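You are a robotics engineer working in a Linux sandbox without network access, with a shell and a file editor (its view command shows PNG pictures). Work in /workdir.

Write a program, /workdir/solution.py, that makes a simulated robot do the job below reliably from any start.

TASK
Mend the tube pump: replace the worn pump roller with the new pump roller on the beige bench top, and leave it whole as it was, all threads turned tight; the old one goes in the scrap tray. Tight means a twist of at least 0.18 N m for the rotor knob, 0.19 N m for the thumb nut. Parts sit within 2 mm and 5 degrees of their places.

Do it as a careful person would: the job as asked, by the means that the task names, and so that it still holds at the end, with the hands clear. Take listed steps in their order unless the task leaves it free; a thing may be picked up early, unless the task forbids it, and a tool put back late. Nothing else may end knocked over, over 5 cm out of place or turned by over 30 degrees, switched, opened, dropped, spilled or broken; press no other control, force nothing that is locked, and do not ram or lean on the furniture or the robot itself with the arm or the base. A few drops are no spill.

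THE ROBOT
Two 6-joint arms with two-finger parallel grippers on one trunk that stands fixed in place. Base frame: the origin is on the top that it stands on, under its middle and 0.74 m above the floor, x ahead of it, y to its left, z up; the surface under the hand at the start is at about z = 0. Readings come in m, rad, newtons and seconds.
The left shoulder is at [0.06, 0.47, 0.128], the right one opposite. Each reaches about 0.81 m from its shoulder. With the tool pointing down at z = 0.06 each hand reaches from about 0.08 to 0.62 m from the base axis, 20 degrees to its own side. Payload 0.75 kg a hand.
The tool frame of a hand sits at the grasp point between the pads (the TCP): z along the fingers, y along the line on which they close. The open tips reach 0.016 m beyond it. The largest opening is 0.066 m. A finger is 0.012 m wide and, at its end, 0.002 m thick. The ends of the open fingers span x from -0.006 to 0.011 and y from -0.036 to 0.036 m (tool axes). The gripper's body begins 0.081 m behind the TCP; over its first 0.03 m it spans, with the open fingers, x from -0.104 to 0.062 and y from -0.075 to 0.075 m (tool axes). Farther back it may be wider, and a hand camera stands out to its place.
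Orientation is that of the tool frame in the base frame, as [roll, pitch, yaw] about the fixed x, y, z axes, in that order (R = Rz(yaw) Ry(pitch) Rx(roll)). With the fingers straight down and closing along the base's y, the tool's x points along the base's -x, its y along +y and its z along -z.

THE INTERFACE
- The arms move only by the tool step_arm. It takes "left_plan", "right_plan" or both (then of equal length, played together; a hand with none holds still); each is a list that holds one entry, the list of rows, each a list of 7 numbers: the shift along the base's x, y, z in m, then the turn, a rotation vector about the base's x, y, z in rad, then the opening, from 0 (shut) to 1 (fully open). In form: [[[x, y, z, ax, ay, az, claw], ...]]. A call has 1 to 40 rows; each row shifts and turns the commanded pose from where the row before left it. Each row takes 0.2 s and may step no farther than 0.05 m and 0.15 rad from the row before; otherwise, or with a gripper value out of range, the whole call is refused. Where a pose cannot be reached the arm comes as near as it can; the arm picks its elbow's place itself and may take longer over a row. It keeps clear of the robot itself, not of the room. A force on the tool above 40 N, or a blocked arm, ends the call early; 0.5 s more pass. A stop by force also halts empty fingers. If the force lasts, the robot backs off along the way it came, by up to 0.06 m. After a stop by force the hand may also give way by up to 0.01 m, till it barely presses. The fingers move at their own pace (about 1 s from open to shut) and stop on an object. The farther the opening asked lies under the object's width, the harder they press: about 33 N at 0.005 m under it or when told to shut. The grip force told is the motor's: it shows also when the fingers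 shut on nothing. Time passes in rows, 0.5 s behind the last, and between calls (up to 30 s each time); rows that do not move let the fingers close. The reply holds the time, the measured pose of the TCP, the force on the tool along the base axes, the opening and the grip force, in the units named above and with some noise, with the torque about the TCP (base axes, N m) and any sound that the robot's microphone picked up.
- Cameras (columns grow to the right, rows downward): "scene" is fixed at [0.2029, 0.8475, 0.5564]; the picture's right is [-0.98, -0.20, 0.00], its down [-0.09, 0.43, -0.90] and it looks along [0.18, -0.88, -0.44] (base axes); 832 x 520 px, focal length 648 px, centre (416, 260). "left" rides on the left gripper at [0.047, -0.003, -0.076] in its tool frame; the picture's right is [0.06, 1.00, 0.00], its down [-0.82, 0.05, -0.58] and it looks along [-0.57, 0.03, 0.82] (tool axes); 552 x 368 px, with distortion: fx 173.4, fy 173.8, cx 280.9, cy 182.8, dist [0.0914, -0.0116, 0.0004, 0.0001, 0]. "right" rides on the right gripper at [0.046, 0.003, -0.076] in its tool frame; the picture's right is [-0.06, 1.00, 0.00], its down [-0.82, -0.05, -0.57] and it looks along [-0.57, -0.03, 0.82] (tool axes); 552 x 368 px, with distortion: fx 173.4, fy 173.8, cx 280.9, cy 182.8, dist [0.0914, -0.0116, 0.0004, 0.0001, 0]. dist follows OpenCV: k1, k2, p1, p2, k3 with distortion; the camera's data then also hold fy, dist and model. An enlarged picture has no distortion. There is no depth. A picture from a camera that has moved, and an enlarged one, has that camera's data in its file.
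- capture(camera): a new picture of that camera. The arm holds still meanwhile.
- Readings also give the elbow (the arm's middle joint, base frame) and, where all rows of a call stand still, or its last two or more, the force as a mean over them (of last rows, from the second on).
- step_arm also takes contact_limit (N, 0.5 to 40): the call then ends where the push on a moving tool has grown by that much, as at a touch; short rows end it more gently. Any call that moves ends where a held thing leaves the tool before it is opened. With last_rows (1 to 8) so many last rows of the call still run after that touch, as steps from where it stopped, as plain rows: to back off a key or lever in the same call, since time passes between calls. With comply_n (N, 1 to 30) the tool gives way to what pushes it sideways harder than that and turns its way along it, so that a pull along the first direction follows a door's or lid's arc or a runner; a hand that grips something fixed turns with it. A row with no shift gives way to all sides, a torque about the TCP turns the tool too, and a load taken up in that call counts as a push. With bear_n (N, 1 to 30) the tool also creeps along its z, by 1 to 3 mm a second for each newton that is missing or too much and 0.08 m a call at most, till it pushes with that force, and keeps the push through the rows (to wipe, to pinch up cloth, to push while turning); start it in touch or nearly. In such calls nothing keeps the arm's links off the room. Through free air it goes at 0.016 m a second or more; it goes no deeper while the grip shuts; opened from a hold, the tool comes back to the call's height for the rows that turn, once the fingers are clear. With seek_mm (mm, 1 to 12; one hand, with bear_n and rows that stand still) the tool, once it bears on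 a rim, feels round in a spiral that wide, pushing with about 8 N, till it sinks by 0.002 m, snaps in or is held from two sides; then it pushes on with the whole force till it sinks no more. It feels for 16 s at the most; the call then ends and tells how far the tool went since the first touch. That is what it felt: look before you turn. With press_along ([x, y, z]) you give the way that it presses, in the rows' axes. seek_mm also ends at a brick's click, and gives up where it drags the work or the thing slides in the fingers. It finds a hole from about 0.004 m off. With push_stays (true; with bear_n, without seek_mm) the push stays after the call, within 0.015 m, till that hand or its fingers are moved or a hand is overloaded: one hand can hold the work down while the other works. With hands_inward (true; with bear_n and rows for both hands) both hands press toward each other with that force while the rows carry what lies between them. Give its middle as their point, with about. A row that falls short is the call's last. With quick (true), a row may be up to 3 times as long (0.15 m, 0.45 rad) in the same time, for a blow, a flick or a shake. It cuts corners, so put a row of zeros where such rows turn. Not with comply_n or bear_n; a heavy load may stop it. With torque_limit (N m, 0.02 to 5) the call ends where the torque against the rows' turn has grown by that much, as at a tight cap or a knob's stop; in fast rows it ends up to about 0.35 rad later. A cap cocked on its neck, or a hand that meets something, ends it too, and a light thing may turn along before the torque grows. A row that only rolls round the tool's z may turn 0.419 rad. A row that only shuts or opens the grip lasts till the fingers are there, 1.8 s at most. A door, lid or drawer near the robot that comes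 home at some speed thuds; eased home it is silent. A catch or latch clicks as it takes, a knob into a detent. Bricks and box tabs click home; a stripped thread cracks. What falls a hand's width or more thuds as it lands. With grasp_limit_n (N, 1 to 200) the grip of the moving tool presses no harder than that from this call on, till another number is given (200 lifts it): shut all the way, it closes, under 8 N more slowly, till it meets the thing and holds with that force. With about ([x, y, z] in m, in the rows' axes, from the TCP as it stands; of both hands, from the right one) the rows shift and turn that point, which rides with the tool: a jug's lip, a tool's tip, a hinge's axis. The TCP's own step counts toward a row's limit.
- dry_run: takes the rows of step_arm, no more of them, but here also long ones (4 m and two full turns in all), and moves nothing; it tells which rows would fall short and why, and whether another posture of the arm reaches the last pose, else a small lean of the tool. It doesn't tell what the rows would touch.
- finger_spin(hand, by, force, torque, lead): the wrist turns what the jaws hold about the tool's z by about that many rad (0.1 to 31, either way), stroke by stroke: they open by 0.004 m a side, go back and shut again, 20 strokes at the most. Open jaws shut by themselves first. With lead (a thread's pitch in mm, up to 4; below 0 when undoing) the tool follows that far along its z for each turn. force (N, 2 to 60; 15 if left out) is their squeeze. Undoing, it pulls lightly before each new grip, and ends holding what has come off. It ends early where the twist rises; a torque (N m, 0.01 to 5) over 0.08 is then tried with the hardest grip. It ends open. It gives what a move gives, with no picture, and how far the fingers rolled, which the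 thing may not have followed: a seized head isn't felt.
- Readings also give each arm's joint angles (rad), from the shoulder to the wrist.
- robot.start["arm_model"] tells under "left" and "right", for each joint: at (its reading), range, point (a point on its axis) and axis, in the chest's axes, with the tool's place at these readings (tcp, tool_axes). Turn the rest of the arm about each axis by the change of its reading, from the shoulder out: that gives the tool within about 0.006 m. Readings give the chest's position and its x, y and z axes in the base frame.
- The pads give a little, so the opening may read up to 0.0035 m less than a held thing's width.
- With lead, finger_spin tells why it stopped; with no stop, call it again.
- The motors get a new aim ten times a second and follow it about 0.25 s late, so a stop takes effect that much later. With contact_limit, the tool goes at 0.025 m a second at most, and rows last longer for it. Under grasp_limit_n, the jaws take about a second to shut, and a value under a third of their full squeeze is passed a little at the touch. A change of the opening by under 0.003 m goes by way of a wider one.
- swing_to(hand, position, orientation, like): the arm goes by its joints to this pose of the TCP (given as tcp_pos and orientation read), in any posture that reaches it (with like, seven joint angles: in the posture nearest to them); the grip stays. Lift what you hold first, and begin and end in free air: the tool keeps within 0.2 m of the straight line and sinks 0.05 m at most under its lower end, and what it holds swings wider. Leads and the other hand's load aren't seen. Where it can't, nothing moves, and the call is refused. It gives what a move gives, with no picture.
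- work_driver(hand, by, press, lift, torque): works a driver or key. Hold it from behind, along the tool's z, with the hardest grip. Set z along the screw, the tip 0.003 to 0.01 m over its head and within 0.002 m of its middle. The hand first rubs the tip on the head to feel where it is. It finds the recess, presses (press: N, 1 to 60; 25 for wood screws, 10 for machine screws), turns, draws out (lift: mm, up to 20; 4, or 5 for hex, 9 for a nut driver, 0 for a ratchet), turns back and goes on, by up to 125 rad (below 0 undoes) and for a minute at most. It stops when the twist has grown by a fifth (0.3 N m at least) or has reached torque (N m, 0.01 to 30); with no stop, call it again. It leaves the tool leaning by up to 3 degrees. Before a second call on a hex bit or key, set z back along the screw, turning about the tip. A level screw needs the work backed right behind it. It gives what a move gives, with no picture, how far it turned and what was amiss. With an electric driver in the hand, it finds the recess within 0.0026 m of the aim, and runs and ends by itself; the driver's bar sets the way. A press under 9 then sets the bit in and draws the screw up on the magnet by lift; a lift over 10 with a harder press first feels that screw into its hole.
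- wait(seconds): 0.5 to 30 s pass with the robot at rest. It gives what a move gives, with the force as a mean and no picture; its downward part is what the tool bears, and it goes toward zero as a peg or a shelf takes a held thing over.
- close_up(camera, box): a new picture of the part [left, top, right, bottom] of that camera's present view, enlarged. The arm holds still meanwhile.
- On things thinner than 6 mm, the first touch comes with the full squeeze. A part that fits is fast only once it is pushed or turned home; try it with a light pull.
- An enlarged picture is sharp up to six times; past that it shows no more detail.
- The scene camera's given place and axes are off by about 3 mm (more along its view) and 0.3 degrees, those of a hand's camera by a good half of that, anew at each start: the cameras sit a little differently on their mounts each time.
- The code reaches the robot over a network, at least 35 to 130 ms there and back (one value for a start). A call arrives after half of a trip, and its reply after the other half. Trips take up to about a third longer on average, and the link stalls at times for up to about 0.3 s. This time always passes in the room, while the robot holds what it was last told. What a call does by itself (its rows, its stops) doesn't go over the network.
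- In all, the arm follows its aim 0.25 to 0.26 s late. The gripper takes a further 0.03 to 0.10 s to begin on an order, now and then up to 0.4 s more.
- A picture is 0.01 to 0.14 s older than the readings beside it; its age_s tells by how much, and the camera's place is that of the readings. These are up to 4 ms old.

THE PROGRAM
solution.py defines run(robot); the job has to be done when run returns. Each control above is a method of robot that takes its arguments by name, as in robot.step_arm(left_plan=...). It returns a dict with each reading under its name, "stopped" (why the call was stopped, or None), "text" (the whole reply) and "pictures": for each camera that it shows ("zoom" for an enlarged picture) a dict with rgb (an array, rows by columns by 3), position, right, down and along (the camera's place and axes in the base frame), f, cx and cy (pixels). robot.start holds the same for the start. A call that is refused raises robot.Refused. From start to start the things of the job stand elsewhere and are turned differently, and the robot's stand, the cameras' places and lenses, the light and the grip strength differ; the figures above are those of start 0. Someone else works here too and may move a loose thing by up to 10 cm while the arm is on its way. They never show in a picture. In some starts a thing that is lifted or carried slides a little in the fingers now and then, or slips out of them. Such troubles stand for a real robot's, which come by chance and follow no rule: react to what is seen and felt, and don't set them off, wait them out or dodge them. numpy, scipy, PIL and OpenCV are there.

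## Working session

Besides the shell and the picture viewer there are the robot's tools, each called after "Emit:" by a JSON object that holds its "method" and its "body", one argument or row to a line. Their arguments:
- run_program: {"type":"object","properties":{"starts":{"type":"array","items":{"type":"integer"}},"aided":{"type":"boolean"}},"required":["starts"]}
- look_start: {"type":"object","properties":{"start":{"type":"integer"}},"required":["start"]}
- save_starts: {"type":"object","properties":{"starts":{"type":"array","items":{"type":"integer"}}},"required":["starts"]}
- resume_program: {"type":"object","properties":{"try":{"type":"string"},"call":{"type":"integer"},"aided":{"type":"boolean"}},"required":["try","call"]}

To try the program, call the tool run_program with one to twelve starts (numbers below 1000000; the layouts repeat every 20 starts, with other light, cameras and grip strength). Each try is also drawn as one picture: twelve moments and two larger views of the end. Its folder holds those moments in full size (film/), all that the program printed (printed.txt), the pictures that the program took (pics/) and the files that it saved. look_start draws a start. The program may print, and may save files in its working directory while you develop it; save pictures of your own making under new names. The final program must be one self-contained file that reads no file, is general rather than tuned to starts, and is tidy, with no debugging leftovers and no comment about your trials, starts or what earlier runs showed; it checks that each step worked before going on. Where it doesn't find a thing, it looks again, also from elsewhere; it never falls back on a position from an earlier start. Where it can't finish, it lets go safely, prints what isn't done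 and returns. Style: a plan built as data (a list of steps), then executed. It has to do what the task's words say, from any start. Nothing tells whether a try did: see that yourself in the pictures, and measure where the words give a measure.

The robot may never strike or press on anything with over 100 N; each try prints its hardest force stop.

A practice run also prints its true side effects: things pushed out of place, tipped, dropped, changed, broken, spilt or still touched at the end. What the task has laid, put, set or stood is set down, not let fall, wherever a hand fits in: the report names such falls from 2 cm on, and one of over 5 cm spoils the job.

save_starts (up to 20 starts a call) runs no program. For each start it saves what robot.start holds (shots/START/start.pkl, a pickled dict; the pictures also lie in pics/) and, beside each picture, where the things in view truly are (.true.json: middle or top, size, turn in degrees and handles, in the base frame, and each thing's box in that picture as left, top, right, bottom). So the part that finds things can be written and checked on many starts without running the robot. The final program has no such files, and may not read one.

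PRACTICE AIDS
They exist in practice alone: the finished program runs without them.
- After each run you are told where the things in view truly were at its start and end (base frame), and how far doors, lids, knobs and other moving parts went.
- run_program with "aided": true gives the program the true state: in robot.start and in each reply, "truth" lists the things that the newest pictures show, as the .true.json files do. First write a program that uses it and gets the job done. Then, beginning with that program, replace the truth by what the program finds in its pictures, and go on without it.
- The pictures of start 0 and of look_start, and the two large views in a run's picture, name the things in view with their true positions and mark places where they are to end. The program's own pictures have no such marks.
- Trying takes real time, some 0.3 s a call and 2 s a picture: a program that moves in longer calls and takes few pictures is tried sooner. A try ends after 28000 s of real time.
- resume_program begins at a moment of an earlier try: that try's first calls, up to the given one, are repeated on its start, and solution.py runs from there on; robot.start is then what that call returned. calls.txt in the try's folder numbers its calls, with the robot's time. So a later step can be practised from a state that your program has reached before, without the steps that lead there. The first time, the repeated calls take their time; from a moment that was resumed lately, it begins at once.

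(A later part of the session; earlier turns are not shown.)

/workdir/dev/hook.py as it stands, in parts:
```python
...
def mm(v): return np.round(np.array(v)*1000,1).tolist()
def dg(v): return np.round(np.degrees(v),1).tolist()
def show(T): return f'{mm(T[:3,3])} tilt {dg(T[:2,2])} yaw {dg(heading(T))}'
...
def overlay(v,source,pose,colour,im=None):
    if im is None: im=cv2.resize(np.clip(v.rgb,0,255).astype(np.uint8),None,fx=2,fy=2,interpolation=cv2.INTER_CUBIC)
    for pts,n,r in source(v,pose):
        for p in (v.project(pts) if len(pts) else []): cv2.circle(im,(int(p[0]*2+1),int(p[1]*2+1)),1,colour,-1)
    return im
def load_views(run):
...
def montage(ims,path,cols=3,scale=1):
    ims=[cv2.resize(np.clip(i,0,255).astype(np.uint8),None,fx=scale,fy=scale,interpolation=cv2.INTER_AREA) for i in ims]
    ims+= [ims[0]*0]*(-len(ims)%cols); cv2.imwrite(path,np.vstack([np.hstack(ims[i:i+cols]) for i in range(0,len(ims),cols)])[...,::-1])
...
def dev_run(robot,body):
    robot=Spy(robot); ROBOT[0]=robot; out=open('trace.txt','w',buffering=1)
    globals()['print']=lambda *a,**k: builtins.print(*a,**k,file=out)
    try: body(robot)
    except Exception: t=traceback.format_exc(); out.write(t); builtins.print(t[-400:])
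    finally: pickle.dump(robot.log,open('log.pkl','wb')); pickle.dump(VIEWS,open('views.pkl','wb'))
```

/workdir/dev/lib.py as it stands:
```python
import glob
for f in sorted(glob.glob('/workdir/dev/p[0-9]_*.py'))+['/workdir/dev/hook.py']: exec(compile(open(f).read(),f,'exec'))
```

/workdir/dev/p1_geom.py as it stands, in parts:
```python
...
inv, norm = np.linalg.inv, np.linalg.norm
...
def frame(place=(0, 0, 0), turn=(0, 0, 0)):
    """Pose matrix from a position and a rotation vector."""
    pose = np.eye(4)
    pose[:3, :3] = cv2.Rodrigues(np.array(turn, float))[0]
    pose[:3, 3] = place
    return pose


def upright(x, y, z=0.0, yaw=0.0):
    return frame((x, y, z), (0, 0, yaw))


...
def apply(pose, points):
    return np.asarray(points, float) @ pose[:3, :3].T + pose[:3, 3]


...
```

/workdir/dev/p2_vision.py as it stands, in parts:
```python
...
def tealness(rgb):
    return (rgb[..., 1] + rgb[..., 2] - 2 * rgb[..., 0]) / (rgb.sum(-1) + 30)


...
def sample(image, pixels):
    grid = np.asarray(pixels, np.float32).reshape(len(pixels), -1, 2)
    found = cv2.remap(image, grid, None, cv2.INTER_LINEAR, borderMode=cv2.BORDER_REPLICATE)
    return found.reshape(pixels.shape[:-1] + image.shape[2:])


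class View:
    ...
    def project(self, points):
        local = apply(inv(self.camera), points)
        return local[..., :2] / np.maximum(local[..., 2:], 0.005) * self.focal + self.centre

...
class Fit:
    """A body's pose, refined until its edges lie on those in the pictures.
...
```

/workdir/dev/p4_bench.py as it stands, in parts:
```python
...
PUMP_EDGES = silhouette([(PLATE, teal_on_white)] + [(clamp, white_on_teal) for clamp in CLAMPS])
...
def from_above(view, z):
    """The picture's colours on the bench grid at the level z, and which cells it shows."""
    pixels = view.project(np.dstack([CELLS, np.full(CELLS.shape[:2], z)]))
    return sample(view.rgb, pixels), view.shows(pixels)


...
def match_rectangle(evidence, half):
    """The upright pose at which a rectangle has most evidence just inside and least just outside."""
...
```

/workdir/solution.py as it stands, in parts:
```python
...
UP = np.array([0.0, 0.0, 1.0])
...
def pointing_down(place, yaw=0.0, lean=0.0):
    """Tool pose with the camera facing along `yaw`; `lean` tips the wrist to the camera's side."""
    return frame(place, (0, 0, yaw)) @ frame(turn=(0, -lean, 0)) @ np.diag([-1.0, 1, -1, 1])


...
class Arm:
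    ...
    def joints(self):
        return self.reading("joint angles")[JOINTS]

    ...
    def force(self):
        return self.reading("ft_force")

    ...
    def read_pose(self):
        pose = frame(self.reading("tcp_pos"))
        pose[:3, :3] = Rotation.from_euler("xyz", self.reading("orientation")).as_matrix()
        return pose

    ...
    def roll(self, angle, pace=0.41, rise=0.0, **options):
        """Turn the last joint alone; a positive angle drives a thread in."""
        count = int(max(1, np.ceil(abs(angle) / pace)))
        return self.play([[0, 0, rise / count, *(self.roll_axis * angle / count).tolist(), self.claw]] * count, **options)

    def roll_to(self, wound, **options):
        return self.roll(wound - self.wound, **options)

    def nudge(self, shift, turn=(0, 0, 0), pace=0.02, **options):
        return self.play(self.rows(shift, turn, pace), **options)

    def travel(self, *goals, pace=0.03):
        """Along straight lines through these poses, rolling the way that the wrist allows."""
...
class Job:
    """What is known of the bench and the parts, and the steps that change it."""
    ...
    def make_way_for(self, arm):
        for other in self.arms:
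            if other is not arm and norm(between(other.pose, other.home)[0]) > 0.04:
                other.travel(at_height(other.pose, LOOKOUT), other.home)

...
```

Emit:
{"method": "run_program", "body": {
  "starts": [0,1,3,5,11,13],
  "aided": true
}}

```text
start 0: the program ran to its end; ended at 127 s after 100 calls; force stops 0; side effects: none; picture: runs/017_start0/film.png
truly, at the start (base frame, m): pump roller middle [0.416, -0.091, 0.011], turned 25.0 degrees; pump roller middle [0.329, 0.034, 0.087], turned -90.0 degrees; pump roller middle [0.329, 0.066, 0.087], turned -90.0 degrees; rotor disc middle [0.32, 0.05, 0.105], turned -90.0 degrees; pump guard middle [0.32, 0.05, 0.124], turned -90.0 degrees; rotor knob middle [0.32, 0.05, 0.122], turned -90.0 degrees; thumb nut middle [0.32, 0.1, 0.134], turned -90.0 degrees; thumb nut middle [0.32, 0.0, 0.134], turned -90.0 degrees; worn pump roller middle [0.302, 0.05, 0.087], turned -90.0 degrees; pump scrap top [0.279, -0.145, 0.004], turned -84.0 degrees; pump drive middle [0.32, 0.05, 0.06], turned -90.0 degrees; scrap tray middle [0.279, -0.145, 0.014], turned -84.0 degrees; leaflet middle [0.529, 0.193, 0.133], turned -99.0 degrees; pinion middle [0.28, -0.41, 0.011], turned -88.0 degrees
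truly, at the end (base frame, m): pump roller middle [0.416, -0.091, 0.011], turned 25.0 degrees; pump roller middle [0.329, 0.034, 0.087], turned -90.0 degrees; pump roller middle [0.329, 0.066, 0.087], turned -90.0 degrees; rotor disc middle [0.32, 0.05, 0.105], turned -90.0 degrees; pump guard middle [0.32, 0.05, 0.124], turned -90.0 degrees; rotor knob middle [0.32, 0.05, 0.122], turned -90.0 degrees; thumb nut middle [0.32, 0.1, 0.134], turned -90.0 degrees; thumb nut middle [0.32, 0.0, 0.134], turned -90.0 degrees; worn pump roller middle [0.302, 0.05, 0.087], turned -90.0 degrees; pump scrap top [0.279, -0.145, 0.004], turned -84.0 degrees; pinion middle [0.28, -0.41, 0.011], turned -88.0 degrees; scrap tray middle [0.279, -0.145, 0.014], turned -84.0 degrees; clamp finger middle [0.4, -0.45, 0.018], turned -96.0 degrees
calls | 100 | t | 127 | Trouble: the pump is not where it was | Trouble: the left arm cannot reach [0.18 0.13 0.32] | Trouble: the left arm cannot reach [0.18 0.24 0.32] | Trouble: the left arm cannot reach [0.18 0.18 0.32] | Not done: take off left nut; take off right nut; take off guard; take off knob; take off disc; scrap worn roll

start 1: the program ran to its end; ended at 1199 s after 863 calls; force stops 0; side effects: none; picture: runs/017_start1/film.png
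truly, at the start (base frame, m): pump roller middle [0.237, 0.035, 0.011], turned -130.0 degrees; pump roller middle [0.379, -0.016, 0.087], turned -90.0 degrees; pump roller middle [0.379, 0.016, 0.087], turned -90.0 degrees; rotor disc middle [0.37, 0.0, 0.105], turned -90.0 degrees; pump guard middle [0.37, 0.0, 0.124], turned -90.0 degrees; rotor knob middle [0.37, 0.0, 0.122], turned -90.0 degrees; thumb nut middle [0.37, 0.05, 0.134], turned -90.0 degrees; thumb nut middle [0.37, -0.05, 0.134], turned -90.0 degrees; worn pump roller middle [0.351, 0.0, 0.087], turned -90.0 degrees; pump scrap top [0.314, -0.197, 0.004], turned -128.0 degrees; pump drive middle [0.37, 0.0, 0.06], turned -90.0 degrees; scrap tray middle [0.314, -0.197, 0.014], turned -128.0 degrees; leaflet middle [0.568, 0.123, 0.133], turned -95.0 degrees; pinion middle [0.33, -0.46, 0.011], turned -88.0 degrees
truly, at the end (base frame, m): pump roller middle [0.36, -0.021, 0.087], turned 109.0 degrees; pump roller middle [0.391, -0.028, 0.087], turned -74.0 degrees; pump roller middle [0.382, 0.002, 0.087], turned -74.0 degrees; rotor disc middle [0.378, -0.016, 0.105], turned -73.0 degrees; pump guard middle [0.378, -0.015, 0.124], turned -74.0 degrees; rotor knob middle [0.378, -0.016, 0.122], turned -20.0 degrees; thumb nut middle [0.364, 0.032, 0.134], turned 84.0 degrees; thumb nut middle [0.392, -0.064, 0.134], turned 11.0 degrees; worn pump roller middle [0.316, -0.195, 0.015], turned -109.0 degrees; pump scrap top [0.314, -0.197, 0.004], turned -128.0 degrees; scrap tray middle [0.314, -0.197, 0.014], turned -128.0 degrees
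calls | 863 | t | 1198 | Trouble: the fingers missed the right nut | The pump is mended.

start 3: the program ran to its end; ended at 1188 s after 839 calls; force stops 0; side effects: none; picture: runs/017_start3/film.png
truly, at the start (base frame, m): pump roller middle [0.116, 0.02, 0.011], turned 171.0 degrees; pump roller middle [0.329, 0.034, 0.087], turned -90.0 degrees; pump roller middle [0.329, 0.066, 0.087], turned -90.0 degrees; rotor disc middle [0.32, 0.05, 0.105], turned -90.0 degrees; pump guard middle [0.32, 0.05, 0.124], turned -90.0 degrees; rotor knob middle [0.32, 0.05, 0.122], turned -90.0 degrees; thumb nut middle [0.32, 0.1, 0.134], turned -90.0 degrees; thumb nut middle [0.32, 0.0, 0.134], turned -90.0 degrees; worn pump roller middle [0.302, 0.05, 0.087], turned -90.0 degrees; pump scrap top [0.47, -0.157, 0.004], turned -75.0 degrees; pump drive middle [0.32, 0.05, 0.06], turned -90.0 degrees; leaflet middle [0.527, 0.187, 0.133], turned -83.0 degrees; scrap tray middle [0.47, -0.157, 0.014], turned -75.0 degrees; pinion middle [0.28, -0.41, 0.011], turned -88.0 degrees
truly, at the end (base frame, m): pump roller middle [0.302, 0.05, 0.087], turned -143.0 degrees; pump roller middle [0.329, 0.066, 0.087], turned -90.0 degrees; rotor disc middle [0.32, 0.05, 0.105], turned -90.0 degrees; pump guard middle [0.141, 0.208, 0.017], turned -165.0 degrees; rotor knob middle [0.173, 0.088, 0.011], turned -149.0 degrees; thumb nut middle [0.317, 0.204, 0.022], turned -138.0 degrees; thumb nut middle [0.274, -0.109, 0.022], turned -139.0 degrees; worn pump roller middle [0.477, -0.154, 0.015], turned -72.0 degrees; pinion middle [0.28, -0.41, 0.011], turned -88.0 degrees; clamp finger middle [0.4, -0.45, 0.018], turned -96.0 degrees; pump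 drive middle [0.32, 0.05, 0.06], turned -90.0 degrees
calls | 839 | t | 1188 | Trouble: the knob does not stand where it was set down | Trouble: the disc is not where it was | Trouble: the pump is not where it was | Trouble: the knob is not where it was | Trouble: the knob is not where it was | Trouble: the knob is not where it was | Trouble: the knob was not found within reach | Not done: put on knob; tighten knob; put on guard; put on left nut; tighten left nut; put on right nut; tighte

start 5: the program ran to its end; ended at 1044 s after 755 calls; force stops 0; side effects: none; picture: runs/017_start5/film.png
truly, at the start (base frame, m): pump roller middle [0.285, 0.039, 0.011], turned 176.0 degrees; pump roller middle [0.209, 0.097, 0.087], turned -135.0 degrees; rotor disc middle [0.191, 0.092, 0.105], turned -135.0 degrees; pump guard middle [0.191, 0.092, 0.124], turned -135.0 degrees; rotor knob middle [0.191, 0.092, 0.122], turned -135.0 degrees; thumb nut middle [0.226, 0.127, 0.134], turned -135.0 degrees; thumb nut middle [0.156, 0.057, 0.134], turned -135.0 degrees; worn pump roller middle [0.178, 0.105, 0.087], turned -135.0 degrees; pump scrap top [0.026, -0.132, 0.004], turned -143.0 degrees; leaflet middle [0.43, -0.011, 0.133], turned -133.0 degrees; pump drive middle [0.191, 0.092, 0.06], turned -135.0 degrees; scrap tray middle [0.026, -0.132, 0.014], turned -143.0 degrees; leaflet middle [0.577, -0.294, 0.133], turned 45.0 degrees
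truly, at the end (base frame, m): pump roller middle [0.18, 0.107, 0.087], turned -1.0 degrees; pump roller middle [0.188, 0.076, 0.087], turned -136.0 degrees; pump roller middle [0.211, 0.098, 0.087], turned -136.0 degrees; rotor disc middle [0.193, 0.093, 0.105], turned -135.0 degrees; pump guard middle [0.193, 0.093, 0.124], turned -136.0 degrees; rotor knob middle [0.193, 0.093, 0.122], turned -41.0 degrees; thumb nut middle [0.229, 0.128, 0.134], turned -43.0 degrees; thumb nut middle [0.157, 0.058, 0.134], turned -55.0 degrees; worn pump roller middle [0.027, -0.126, 0.015], turned -144.0 degrees; pump scrap top [0.026, -0.132, 0.004], turned -143.0 degrees; pump drive middle [0.193, 0.093, 0.06], turned -136.0 degrees; scrap tray middle [0.026, -0.132, 0.014], turned -143.0 degrees; clamp finger middle [-0.106, -0.318, 0.018], turned -141.0 degrees
calls | 755 | t | 1044 | The pump is mended.

start 11: the program ran to its end; ended at 1078 s after 775 calls; force stops 0; side effects: none; picture: runs/017_start11/film.png
truly, at the start (base frame, m): pump roller middle [0.286, 0.18, 0.011], turned -93.0 degrees; rotor disc middle [0.27, 0.05, 0.105], turned -90.0 degrees; pump guard middle [0.27, 0.05, 0.124], turned -90.0 degrees; rotor knob middle [0.27, 0.05, 0.122], turned -90.0 degrees; thumb nut middle [0.27, 0.1, 0.134], turned -90.0 degrees; thumb nut middle [0.27, 0.0, 0.134], turned -90.0 degrees; worn pump roller middle [0.252, 0.05, 0.087], turned -90.0 degrees; pump scrap top [0.251, -0.214, 0.004], turned -117.0 degrees; leaflet middle [0.49, 0.164, 0.133], turned -90.0 degrees; pump drive middle [0.27, 0.05, 0.06], turned -90.0 degrees; scrap tray middle [0.251, -0.214, 0.014], turned -117.0 degrees; pinion middle [0.23, -0.41, 0.011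], turned -88.0 degrees
truly, at the end (base frame, m): pump roller middle [0.252, 0.049, 0.087], turned -34.0 degrees; pump roller middle [0.279, 0.033, 0.087], turned -90.0 degrees; rotor disc middle [0.27, 0.049, 0.105], turned -90.0 degrees; pump guard middle [0.27, 0.049, 0.124], turned -90.0 degrees; rotor knob middle [0.27, 0.049, 0.122], turned 6.0 degrees; thumb nut middle [0.271, 0.099, 0.134], turned -65.0 degrees; thumb nut middle [0.27, -0.001, 0.134], turned 4.0 degrees; worn pump roller middle [0.251, -0.215, 0.015], turned -99.0 degrees; pump scrap top [0.251, -0.214, 0.004], turned -117.0 degrees; pinion middle [0.23, -0.41, 0.011], turned -88.0 degrees; scrap tray middle [0.251, -0.214, 0.014], turned -117.0 degrees; clamp finger middle [0.35, -0.45, 0.018], turned -96.0 degrees; pump drive middle [0.27, 0.049, 0.06], turned -90.0 degrees
calls | 775 | t | 1078 | Trouble: the knob is not where it was | The pump is mended.

start 13: the program ran to its end; ended at 185 s after 121 calls; force stops 0; side effects: pump guard is still touched; pump nut is still touched; picture: runs/017_start13/film.png
truly, at the start (base frame, m): pump roller middle [0.282, 0.227, 0.011], turned 60.0 degrees; pump roller middle [0.329, 0.066, 0.087], turned -90.0 degrees; rotor disc middle [0.32, 0.05, 0.105], turned -90.0 degrees; pump guard middle [0.32, 0.05, 0.124], turned -90.0 degrees; rotor knob middle [0.32, 0.05, 0.122], turned -90.0 degrees; thumb nut middle [0.32, 0.1, 0.134], turned -90.0 degrees; thumb nut middle [0.32, 0.0, 0.134], turned -90.0 degrees; worn pump roller middle [0.302, 0.05, 0.087], turned -90.0 degrees; pump scrap top [0.25, -0.159, 0.004], turned -90.0 degrees; pump drive middle [0.32, 0.05, 0.06], turned -90.0 degrees;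 scrap tray middle [0.25, -0.159, 0.014], turned -90.0 degrees; leaflet middle [0.551, 0.106, 0.133], turned -88.0 degrees
truly, at the end (base frame, m): pump roller middle [0.282, 0.227, 0.011], turned 60.0 degrees; pump roller middle [0.327, 0.029, 0.087], turned -86.0 degrees; pump roller middle [0.325, 0.061, 0.087], turned -86.0 degrees; rotor disc middle [0.317, 0.045, 0.105], turned -87.0 degrees; pump guard middle [0.317, 0.045, 0.124], turned -87.0 degrees; rotor knob middle [0.317, 0.045, 0.122], turned -87.0 degrees; thumb nut middle [0.172, 0.08, 0.022], turned -153.0 degrees; thumb nut middle [0.32, -0.005, 0.135], turned -65.0 degrees; worn pump roller middle [0.298, 0.044, 0.087], turned -87.0 degrees; pump scrap top [0.25, -0.159, 0.004], turned -90.0 degrees; pump drive middle [0.317, 0.045, 0.06], turned -87.0 degrees; scrap tray middle [0.25, -0.159, 0.014], turned -90.0 degrees; leaflet middle [0.551, 0.106, 0.133], turned -88.0 degrees
calls | 121 | t | 185 | Trouble: the fingers missed the right nut | Trouble: the right arm cannot reach [0.29  0.019 0.32 ] | Trouble: the right arm cannot reach [0.29  0.019 0.32 ] | Trouble: the right arm cannot reach [0.29  0.019 0.32 ] | Trouble: the right arm cannot reach [0.29  0.019 0.32 ] | Not done: take off right nut; take off guard; take off knob; take off disc; scrap worn roller; put on new roll
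```

```bash
cd /workdir; cut -c1-170 runs/017_start0/trace.txt | head -30; echo; cut -c1-200 runs/017_start13/trace.txt | sed -n '/take_off right/,$p' | head -30; echo;  cut -c1-200 runs/017_start1/trace.txt | sed -n '/take_off right/,$p' | head -24
```

```text
===== look_round
      v0 calibrate_mount 0.94/90 moved [-2.2, 1.0, 1.2] [-0.0, -0.0, 0.0]
      v5 calibrate_mount 0.97/93 moved [-2.0, -2.3, 0.6] [0.0, -0.0, -0.0]
      v14 sight 0.87/33 moved [0.3, 4.0, -0.0] [0.0, -0.0, 0.0]
[32-33 t50] sight(right new roller) True F[3.0, 3.0, 1.0] gap 66.0
[31-33 t50] find(new roller) 
[0-33 t50] look_round() 
STATE look_round_ call 33
===== take_off left nut
[33-33 t50] best_grip(left nut) 0.1206 left [0.0, 0.0, 38.0] tilt [0.0, 0.0] yaw -120.0
      v15 fit_pump 0.15/42 moved [-1.7, -2.8, -1.3] [0.0, -0.1, 0.1]
[33-36 t56] pick(left nut) RAISED Trouble the pump is not where it was
Trouble: the pump is not where it was
[36-38 t60] free_hands() 
===== look_round
      v16 calibrate_mount 0.97/93 moved [-0.0, -0.0, 0.1] [-0.0, -0.0, -0.0]
      v21 calibrate_mount 0.62/60 moved [0.1, 0.1, -0.3] [-0.0, -0.0, 0.0]
[38-56 t82] look_round() RAISED Trouble the left arm cannot reach [0.18 0.13 0.32]
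Trouble: the left arm cannot reach [0.18 0.13 0.32]
[56-58 t83] free_hands() 
===== look_round
      v24 calibrate_mount 0.99/95 moved [-0.0, 0.0, 0.0] [-0.0, -0.0, 0.0]
      v29 calibrate_mount 0.62/60 moved [0.0, 0.0, -0.0] [-0.0, -0.0, 0.0]
[58-76 t101] look_round() RAISED Trouble the left arm cannot reach [0.18 0.24 0.32]
Trouble: the left arm cannot reach [0.18 0.24 0.32]
[76-78 t103] free_hands() 
===== look_round
      v32 calibrate_mount 0.98/94 moved [0.0, -0.0, -0.0] [-0.0, -0.0, -0.0]
      v37 calibrate_mount 0.62/60 moved [-0.0, -0.0, 0.0] [-0.0, -0.0, 0.0]
[78-96 t122] look_round() RAISED Trouble the left arm cannot reach [0.18 0.18 0.32]

===== take_off right nut
[102-102 t153] best_grip(right nut) 0.4370 right [0.0, 0.0, 38.0] tilt [0.0, 0.0] yaw -60.0
      v20 fit_pump 0.77/211 moved [0.3, 1.1, 0.6] [0.1, 0.2, 0.1]
    turn right -5.70 True turns 0.91 twist -0.03 at [-0.8, 0.7, 0.5] F[-2.0, -0.0, 3.0] gap 22.9
[108-120 t183] unscrew(right right nut) RAISED Trouble the fingers missed the right nut F[-1.0, 9.0, 8.0] gap 0.0
[102-120 t183] pick(right nut) RAISED Trouble the fingers missed the right nut
Trouble: the fingers missed the right nut
[120-121 t185] free_hands() RAISED Trouble the right arm cannot reach [0.29  0.019 0.32 ]
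Trouble: the right arm cannot reach [0.29  0.019 0.32 ]
[121-121 t185] free_hands() RAISED Trouble the right arm cannot reach [0.29  0.019 0.32 ]
Trouble: the right arm cannot reach [0.29  0.019 0.32 ]
[121-121 t185] free_hands() RAISED Trouble the right arm cannot reach [0.29  0.019 0.32 ]
Trouble: the right arm cannot reach [0.29  0.019 0.32 ]
[121-121 t185] free_hands() RAISED Trouble the right arm cannot reach [0.29  0.019 0.32 ]
Trouble: the right arm cannot reach [0.29  0.019 0.32 ]
Not done: take off right nut; take off guard; take off knob; take off disc; scrap worn roller; put on new roller; put on disc; put on knob; tighten knob; put on guard; put on left nut; tighten left nu

===== take_off right nut
[105-105 t159] best_grip(right nut) 0.2395 right [0.0, 0.0, 38.0] tilt [0.0, 0.0] yaw -60.0
      v20 fit_pump 0.67/184 moved [-0.4, 0.3, 0.0] [-0.2, 0.2, 0.1]
[110-114 t176] unscrew(right right nut) RAISED Trouble the fingers missed the right nut F[-4.0, 2.0, -0.0] gap 0.1
[105-114 t176] pick(right nut) RAISED Trouble the fingers missed the right nut
Trouble: the fingers missed the right nut
[114-117 t181] free_hands() 
===== look_round
      v21 calibrate_mount 0.93/89 moved [-0.1, -0.0, 0.3] [-0.0, -0.0, 0.0]
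      v26 calibrate_mount 0.93/89 moved [-0.0, -0.0, 0.1] [-0.0, -0.0, 0.0]
      v35 sight 1.00/52 moved [-0.8, -2.6, 0.0] [0.0, -0.1, -0.0]
[149-150 t232] sight(left left nut) True F[-2.0, 1.0, -1.0] gap 65.5
[147-150 t232] find(left nut) 
      v36 sight 0.87/34 moved [0.8, 0.7, -0.0] [-0.0, -0.0, 0.0]
[151-152 t235] sight(left new roller) True F[0.0, 2.0, -2.0] gap 65.5
[150-152 t235] find(new roller) 
[117-152 t235] look_round() 
STATE look_round_ call 152
===== take_off right nut
[152-152 t235] best_grip(right nut) 0.2608 right [0.0, 0.0, 38.0] tilt [0.0, 0.0] yaw -60.0
      v37 fit_pump 0.67/183 moved [-0.8, -0.5, 0.2] [-0.0, 0.1, 0.0]
    turn right -5.70 True turns 0.91 twist 0.03 at [0.5, 0.1, 0.2] F[3.0, 3.0, -3.0] gap 22.8
    turn right -5.70 True turns 1.81 twist -0.02 at [0.5, 0.7, 1.9] F[-2.0, 1.0, -4.0] gap 23.5
    turn right -5.70 True turns 2.72 twist -0.04 at [0.7, 0.2, 1.1] F[3.0, 4.0, -3.0] gap 22.7
```

```bash
cd /workdir; cat > tmp/lg.py <<'E'
import pickle,numpy as np,sys
np.set_printoptions(suppress=True,linewidth=200,precision=1)
L=pickle.load(open(sys.argv[1]+'/log.pkl','rb')); lo,hi=int(sys.argv[2]),int(sys.argv[3]); prev={}
for n,name,k,r in L:
    for s in('left','right'):
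        if name=='step_arm' and s+'_plan' in k:
            rows=np.array(k[s+'_plan'][0]); p=np.array(r[s+'_tcp_pos'])*1000
            if lo<=n<=hi: print(n,s[0],len(rows),'cmd',rows[:,:3].sum(0)*1000,np.degrees(rows[:,3:6].sum(0)),'went',p-prev.get(s,p),'F',r[s+'_ft_force'],'gap',round(r[s+'_finger_gap']*1000,1),'q',np.round(np.array(r[s+'_joint angles'])[[0,1,3,4,5,6]],2).tolist(),[l[:90] for l in r['text'].split('\n') if 'reach' in l or 'stopped' in l or 'hear' in l or 'sound' in l] or '')
            prev[s]=p
    if name!='step_arm' and lo<=n<=hi: print(n,name)
E
python3 tmp/lg.py runs/017_start13 103 121; echo; python3 tmp/lg.py runs/017_start1 106 115
cat > tmp/d1.py <<'E'
exec(open('/workdir/dev/lib.py').read())
V=load_views('runs/017_start0')
f=V[15].fits[0]
montage([overlay(V[15],PUMP_EDGES,f[2],(0,255,0),overlay(V[15],PUMP_EDGES,f[1],(255,0,0)))]+[cv2.resize(V[i].rgb,None,fx=2,fy=2) for i in (5,21,10,11,12)],'tmp/m.png',3,.5)
for i in range(9,16): print(i,V[i].side,dg(V[i].offsets),V[i].gains, mm(V[i].mount[:3,3]))
E
python3 tmp/d1.py
```

```text
103 l 19 cmd [-16.2 262.1 251.8] [-0.6  0.6 74.8] went [-14.1 251.1 266.1] F [1.2, -0.1, 1.3] gap 45.9 q [0.99, -0.59, 1.73, -0.02, 1.96, 1.0] 
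104 r 16 cmd [ 165.5  351.9 -147.6] [-1.9 -1.1 32. ] went [ 168.   349.5 -156.7] F [-1.9, -4.4, -2.0] gap 37.0 q [1.07, 0.76, 0.58, 0.0, 1.81, 0.48] 
105 close_up
106 r 1 cmd [-2.  -0.5 -1.1] [ 0.7 -0.5  0. ] went [ -2.6   2.1 -12.1] F [2.1, 5.4, 1.7] gap 37.0 q [1.08, 0.76, 0.61, 0.0, 1.78, 0.49] 
107 r 1 cmd [ 0.  -2.5 10.9] [ 1.4 -0.7  0.1] went [-1.1 -1.8  9.8] F [2.3, 4.9, 2.3] gap 37.0 q [1.08, 0.72, 0.66, 0.0, 1.75, 0.48] 
108 r 3 cmd [  1.4  -0.9 -22.3] [-0.1  0.1 -0.3] went [ -0.6  -2.4 -20.9] F [1.8, 5.5, 0.8] gap 37.0 q [1.07, 0.68, 0.79, 0.0, 1.65, 0.48] 
109 r 6 cmd [0. 0. 0.] [   3.7    4.5 -135.4] went [ 1.9 -2.4 12.7] F [-2.2, -3.6, -1.3] gap 37.0 q [1.08, 0.68, 0.74, -0.03, 1.7, 2.85] 
110 r 1 cmd [ -0.2   4.1 -16.6] [0.7 1.4 0. ] went [ -2.6   4.7 -14.2] F [0.9, 0.9, 0.3] gap 37.0 q [1.08, 0.69, 0.79, -0.0, 1.65, 2.85] 
111 r 1 cmd [ 2.4 -0.6 -2.4] [-0.   0.6 -0.1] went [ 2.5 -1.6 -3.2] F [-0.2, 1.5, 0.5] gap 37.0 q [1.07, 0.69, 0.8, 0.01, 1.64, 2.85] 
112 r 1 cmd [-0.1  1.   0.8] [0.3 0.  0.4] went [-0.8  0.3 -1.6] F [-1.3, -1.0, 0.9] gap 37.0 q [1.07, 0.69, 0.8, 0.01, 1.64, 2.84] 
113 r 1 cmd [0.7 0.7 2.4] [ 0.2 -0.2 -0. ] went [0.8 1.6 3.4] F [-2.2, -4.1, -0.9] gap 37.0 q [1.07, 0.7, 0.77, 0.01, 1.65, 2.84] 
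114 r 1 cmd [0. 0. 0.] [0. 0. 0.] went [-0.5  0.2  0.2] F [-2.2, -3.7, -0.6] gap 24.0 q [1.07, 0.7, 0.77, 0.01, 1.65, 2.84] 
115 r 14 cmd [0.  0.  0.9] [  2.  -17.6 325.8] went [ 1.1 -0.3 -0.7] F [-2.4, -0.3, 2.6] gap 22.9 q [1.06, 0.72, 0.74, 0.02, 1.68, -2.85] 
116 r 1 cmd [0. 0. 0.] [0. 0. 0.] went [ 0.6 -0.1  0.4] F [-0.9, -1.0, 0.9] gap 36.6 q [1.06, 0.72, 0.74, 0.02, 1.68, -2.85] 
117 r 14 cmd [0. 0. 0.] [  -2.    17.6 -326. ] went [-31.5  18.8   0.9] F [-7.1, 4.2, -2.6] gap 35.6 q [1.13, 0.71, 0.75, 0.04, 1.66, 2.81] 
118 r 2 cmd [ 29.9 -19.7  -0.8] [-1.3 -1.4  0. ] went [-1.2 -0.2  0.4] F [-11.3, 11.5, 6.8] gap 34.5 q [1.13, 0.7, 0.76, 0.03, 1.65, 2.79] 
119 r 2 cmd [-31.   19.5   1.2] [0. 0. 0.] went [-0.8  0.3 -0.3] F [-5.8, 8.9, -1.0] gap 35.8 q [1.14, 0.7, 0.76, 0.01, 1.66, 2.83] 
120 r 1 cmd [0. 0. 0.] [0. 0. 0.] went [14.2 -6.6  0. ] F [-1.0, 8.7, 7.5] gap 0.0 q [1.12, 0.71, 0.75, -0.01, 1.66, 2.86] 
121 r 1 cmd [0. 0. 0.] [0. 0. 0.] went [-13.    7.1  -1.4] F [-3.7, 1.5, 1.3] gap 28.3 q [1.14, 0.71, 0.76, 0.01, 1.65, 2.86] 

106 l 18 cmd [-194.4  185.   254.7] [ 0.2  0.4 40. ] went [-187.8  178.   270.8] F [0.6, -1.2, 0.7] gap 45.4 q [0.96, -0.59, 1.73, -0.01, 1.96, 0.94] 
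107 r 16 cmd [ 226.6  292.9 -134.6] [ 1.5 -1.  30.1] went [ 223.6  289.5 -141.2] F [-2.2, -3.4, -1.7] gap 36.9 q [0.91, 0.62, 0.8, 0.07, 1.73, 0.39] 
108 close_up
109 r 1 cmd [ 0.7  1.9 -5. ] [ 0.4 -0.3  0.2] went [ 1.8  2.  -1.5] F [-0.2, -0.4, 0.6] gap 36.9 q [0.91, 0.63, 0.8, 0.07, 1.72, 0.39] 
110 r 3 cmd [ -0.3  -1.  -25.4] [-0.   0.  -0.6] went [  0.3  -0.3 -39.2] F [3.6, 4.2, 0.7] gap 36.9 q [0.91, 0.63, 0.92, 0.07, 1.61, 0.38] 
111 r 7 cmd [0. 0. 0.] [  -6.4    8.1 -141.1] went [-30.7  21.4   8.8] F [-6.3, 4.8, -0.4] gap 36.1 q [0.97, 0.61, 0.92, 0.09, 1.61, 2.84] 
112 r 2 cmd [ 30.  -21.4   1.7] [-0.2 -0.9 -0. ] went [ 17.1 -11.5   3. ] F [-14.0, 0.1, 3.2] gap 35.1 q [0.93, 0.62, 0.91, 0.09, 1.62, 2.8] 
113 r 1 cmd [-12.9  10.1   1.4] [0. 0. 0.] went [-1.4  0.  -0.6] F [-7.6, 5.4, 3.7] gap 35.2 q [0.94, 0.61, 0.91, 0.08, 1.62, 2.83] 
114 r 1 cmd [0. 0. 0.] [0. 0. 0.] went [14.9 -9.8 -1.6] F [-4.3, 2.0, -0.4] gap 0.1 q [0.91, 0.61, 0.92, 0.06, 1.61, 2.82] 
115 r 1 cmd [0. 0. 0.] [0. 0. 0.] went [-12.3   5.5   0.8] F [-10.1, 1.5, 1.9] gap 27.4 q [0.93, 0.61, 0.92, 0.07, 1.62, 2.84] 
9 left [0.0, 0.0, 0.0, 0.0, 0.0, 0.0] [1. 1. 1.] [48.2, -1.5, -76.2]
10 left [0.0, 0.0, 0.0, 0.0, 0.0, 0.0] [1.0734 1.1125 1.1045] [48.2, -1.5, -76.2]
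11 left [0.0, 0.0, 0.0, 0.0, 0.0, 0.0] [1.0734 1.1125 1.1045] [48.2, -1.5, -76.2]
12 right [0.0, 0.0, 0.0, 0.0, 0.0, 0.0] [1.016  1.0056 0.9737] [48.8, 2.1, -76.6]
13 right [0.0, 0.0, 0.0, 0.0, 0.0, 0.0] [1.016  1.0056 0.9737] [48.8, 2.1, -76.6]
14 right [3.6, 0.0, -0.0, -1.0, -2.5, 1.0] [1.016  1.0056 0.9737] [48.8, 2.1, -76.6]
15 left [-0.4, 0.1, -0.2, -1.1, -0.3, -108.1] [1.0734 1.1125 1.1045] [48.2, -1.5, -76.2]
```

View /workdir/tmp/m.png

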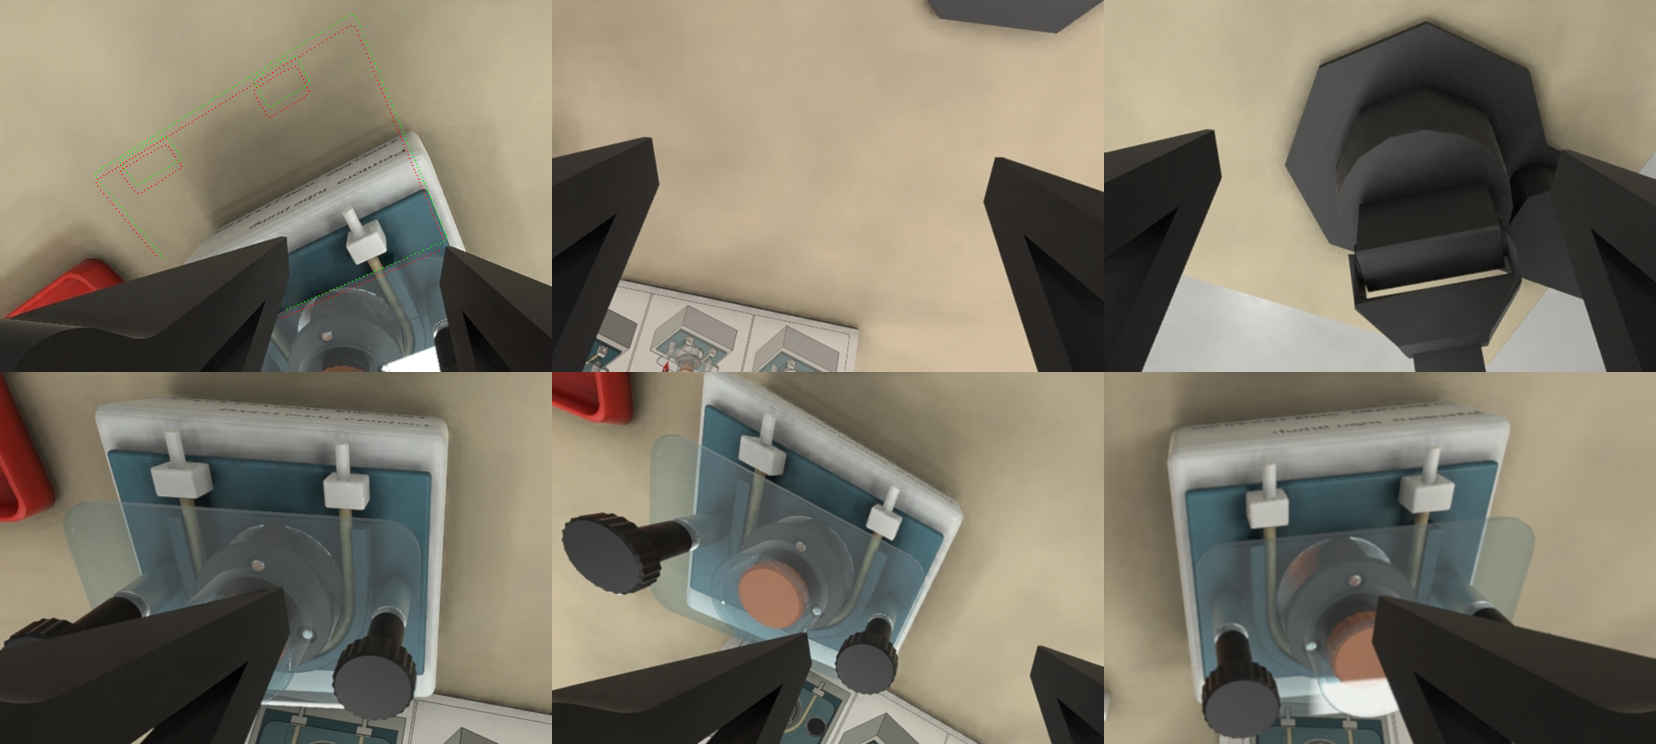

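```bash
cd /workdir; cat > tmp/d6.py <<'E'
import pickle,numpy as np,sys
from scipy.spatial.transform import Rotation as Ro
np.set_printoptions(suppress=True,linewidth=200,precision=1)
for st in (1,3,11):
  L=pickle.load(open(f'runs/017_start{st}/log.pkl','rb'))
  for s in('left','right'):
    P=[];Z=[];pos=None; out=[]; first=[]
    for n,name,k,r in L:
        if name=='step_arm' and s+'_plan' in k:
            rows=np.array(k[s+'_plan'][0]); p=np.array(r[s+'_tcp_pos'])*1000; a=np.linalg.norm(rows[:,3:6].sum(0))
            if pos is not None and abs(rows[:,:3]).sum()==0 and a>1 and rows[0,6]>0: (out if a>5 else first).append(p-pos)
            pos=p
    if out: print(st,s,'full',len(out),'rms',np.sqrt((np.array(out)**2).mean(0)),'max',abs(np.array(out)).max(0),'\n    partial',[x.round(0).tolist() for x in first])
E
python3 tmp/d6.py
cat > tmp/d7.py <<'E'
exec(open('/workdir/dev/lib.py').read())
V=load_views('runs/017_start0')
for i in range(10,14):
    view=V[i]; colours, seen = from_above(view, 0.072)
    blue = (colours[..., 2] - colours[..., 1]) / (colours.sum(-1) + 30) > 0.07
    teal = np.clip(tealness(colours) / 0.08 - 1.0, 0, 1) * ~blue
    match, middle = match_rectangle((teal - 0.5) * seen, (0.064, 0.048))
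    for yaw in(0,np.pi):
        fit=Fit([view], PUMP_EDGES, middle @ upright(0, 0, 0, yaw) @ frame((0, 0.002, 0)),[0.01] * 3 + [0.05] * 3, (12, 10, 6, 4, 3, 2), 22)
        print(i,round(match,2),show(fit.pose),fit.count,sample(view.rgb, view.project(apply(fit.pose,[(x, -0.043, 0.089) for x in (-0.0315, 0.0315)]))).min(-1))
E
python3 tmp/d7.py
```

```text
1 left full 12 rms [0.7 0.6 2.2] max [1.4 1.1 5.7] 
    partial [[1.0, 2.0, 0.0], [-1.0, 0.0, 1.0]]
1 right full 22 rms [1.5 1.  3.7] max [ 2.8  2.3 11.3] 
    partial [[-31.0, 21.0, 9.0], [1.0, -2.0, -2.0], [2.0, -1.0, 6.0], [-0.0, 1.0, 12.0], [-0.0, -1.0, 10.0]]
3 left full 12 rms [0.7 0.9 0.5] max [1.5 2.1 0.9] 
    partial [[1.0, 1.0, -2.0], [2.0, 1.0, -0.0]]
3 right full 6 rms [1.3 1.1 1.2] max [2.1 2.4 2.3] 
    partial [[-1.0, -0.0, 2.0]]
11 left full 22 rms [1.  0.9 1.2] max [2.  1.8 2.8] 
    partial [[-1.0, 2.0, -4.0], [0.0, 3.0, 0.0], [-0.0, 1.0, -1.0], [-2.0, 1.0, 1.0], [-0.0, 2.0, 1.0]]
11 right full 11 rms [1.2 0.6 2. ] max [3.  1.1 4.2] 
    partial [[0.0, 0.0, -0.0], [2.0, -1.0, 3.0]]
10 0.42 [314.6, 48.4, -0.1] tilt [-0.1, -0.0] yaw 87.1 157 [29.9147 71.4265]
10 0.42 [318.6, 48.3, 0.1] tilt [-0.1, -0.1] yaw -92.9 220 [167.7771 152.9939]
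11 0.42 [315.1, 49.1, -0.3] tilt [-0.2, 0.1] yaw 87.0 138 [121.3519 176.8503]
11 0.42 [319.1, 49.1, -0.1] tilt [-0.2, -0.1] yaw -92.9 189 [184.5772 160.3736]
12 0.45 [316.1, 32.3, -3.9] tilt [1.9, 1.8] yaw 89.1 152 [40.2786 32.4359]
12 0.45 [319.7, 31.9, -3.8] tilt [2.1, 2.1] yaw -90.9 213 [178.6406 179.2986]
13 0.45 [316.7, 33.1, -2.6] tilt [1.8, 1.6] yaw 89.0 128 [176.3053 242.9116]
13 0.45 [320.6, 32.7, -2.5] tilt [1.9, 1.9] yaw -91.0 176 [194.7368 189.8988]
```

```bash
cd /workdir; cat > dev/x4.py <<'E'
def body(robot):
    job=Job(robot)
    for arm,y in zip(job.arms,(0,.1)):
        job.make_way_for(arm); arm.claw=.55
        arm.travel(pointing_down((.32,y,.22),arm.sign*-.5)); arm.travel(pointing_down((.32,y,.185),arm.sign*-.5),pace=.01)
        def rep(t): print(arm.side,t,f'{arm.wound:.2f}',mm(arm.read_pose[:3,3]),'z-axis',dg(arm.read_pose[:2,2]),'cmd',dg(arm.roll_axis[:2]),arm.joints.round(3).tolist(),arm.force.tolist())
        rep('start')
        for i in range(2): arm.nudge((0,0,0)); rep('wait')
        arm.roll_to(2.85); rep('to')
        for d in(-1,1):
            for i in range(10): arm.roll(d*.57); rep('step')
        for d in(-1,1,-1,1): arm.roll(d*5.7); rep('full')
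        for dz in(-4,-4,-4,-4,4,4,4,4,4): arm.nudge(UP*dz/1000); rep(f'dz{dz}')
def run(robot): dev_run(robot,body)
E
cat dev/p[0-9]_*.py dev/hook.py dev/x4.py > solution.py
```

```text
(no output)
```

Emit:
{"method": "run_program", "body": {
  "starts": [13]
}}

```text
start 13: the program ran to its end; ended at 49 s after 39 calls; force stops 0; side effects: none; picture: runs/018_start13/film.png
truly, at the start (base frame, m): pump roller middle [0.282, 0.227, 0.011], turned 60.0 degrees; pump roller middle [0.329, 0.066, 0.087], turned -90.0 degrees; rotor disc middle [0.32, 0.05, 0.105], turned -90.0 degrees; pump guard middle [0.32, 0.05, 0.124], turned -90.0 degrees; rotor knob middle [0.32, 0.05, 0.122], turned -90.0 degrees; thumb nut middle [0.32, 0.1, 0.134], turned -90.0 degrees; thumb nut middle [0.32, 0.0, 0.134], turned -90.0 degrees; worn pump roller middle [0.302, 0.05, 0.087], turned -90.0 degrees; pump scrap top [0.25, -0.159, 0.004], turned -90.0 degrees; pump drive middle [0.32, 0.05, 0.06], turned -90.0 degrees; scrap tray middle [0.25, -0.159, 0.014], turned -90.0 degrees; leaflet middle [0.551, 0.106, 0.133], turned -88.0 degrees
truly, at the end (base frame, m): pump roller middle [0.282, 0.227, 0.011], turned 60.0 degrees; pump roller middle [0.329, 0.066, 0.087], turned -90.0 degrees; rotor disc middle [0.32, 0.05, 0.105], turned -90.0 degrees; pump guard middle [0.32, 0.05, 0.124], turned -90.0 degrees; rotor knob middle [0.32, 0.05, 0.122], turned -90.0 degrees; thumb nut middle [0.32, 0.1, 0.134], turned -90.0 degrees; thumb nut middle [0.32, 0.0, 0.134], turned -89.0 degrees; worn pump roller middle [0.302, 0.05, 0.087], turned -90.0 degrees; pump scrap top [0.25, -0.159, 0.004], turned -90.0 degrees; pump drive middle [0.32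, 0.05, 0.06], turned -90.0 degrees; scrap tray middle [0.25, -0.159, 0.014], turned -90.0 degrees; leaflet middle [0.551, 0.106, 0.133], turned -88.0 degrees; pinion middle [0.28, -0.41, 0.011], turned -88.0 degrees
 arm.claw=.55
    ~~~~~~~~~~~~~~~~^^^^^
  File "solution.py", line 999, in make_way_for
    other.travel(at_height(other.pose, LOOKOUT), other.home)
    ~~~~~~~~~~~~^^^^^^^^^^^^^^^^^^^^^^^^^^^^^^^^^^^^^^^^^^^^
  File "solution.py", line 485, in travel
    raise Trouble(f"the {self.side} arm cannot reach {goal[:3, 3].round(3)}")
<run_path>.Trouble: the right arm cannot reach [ 0.324 -0.001  0.32 ]
```

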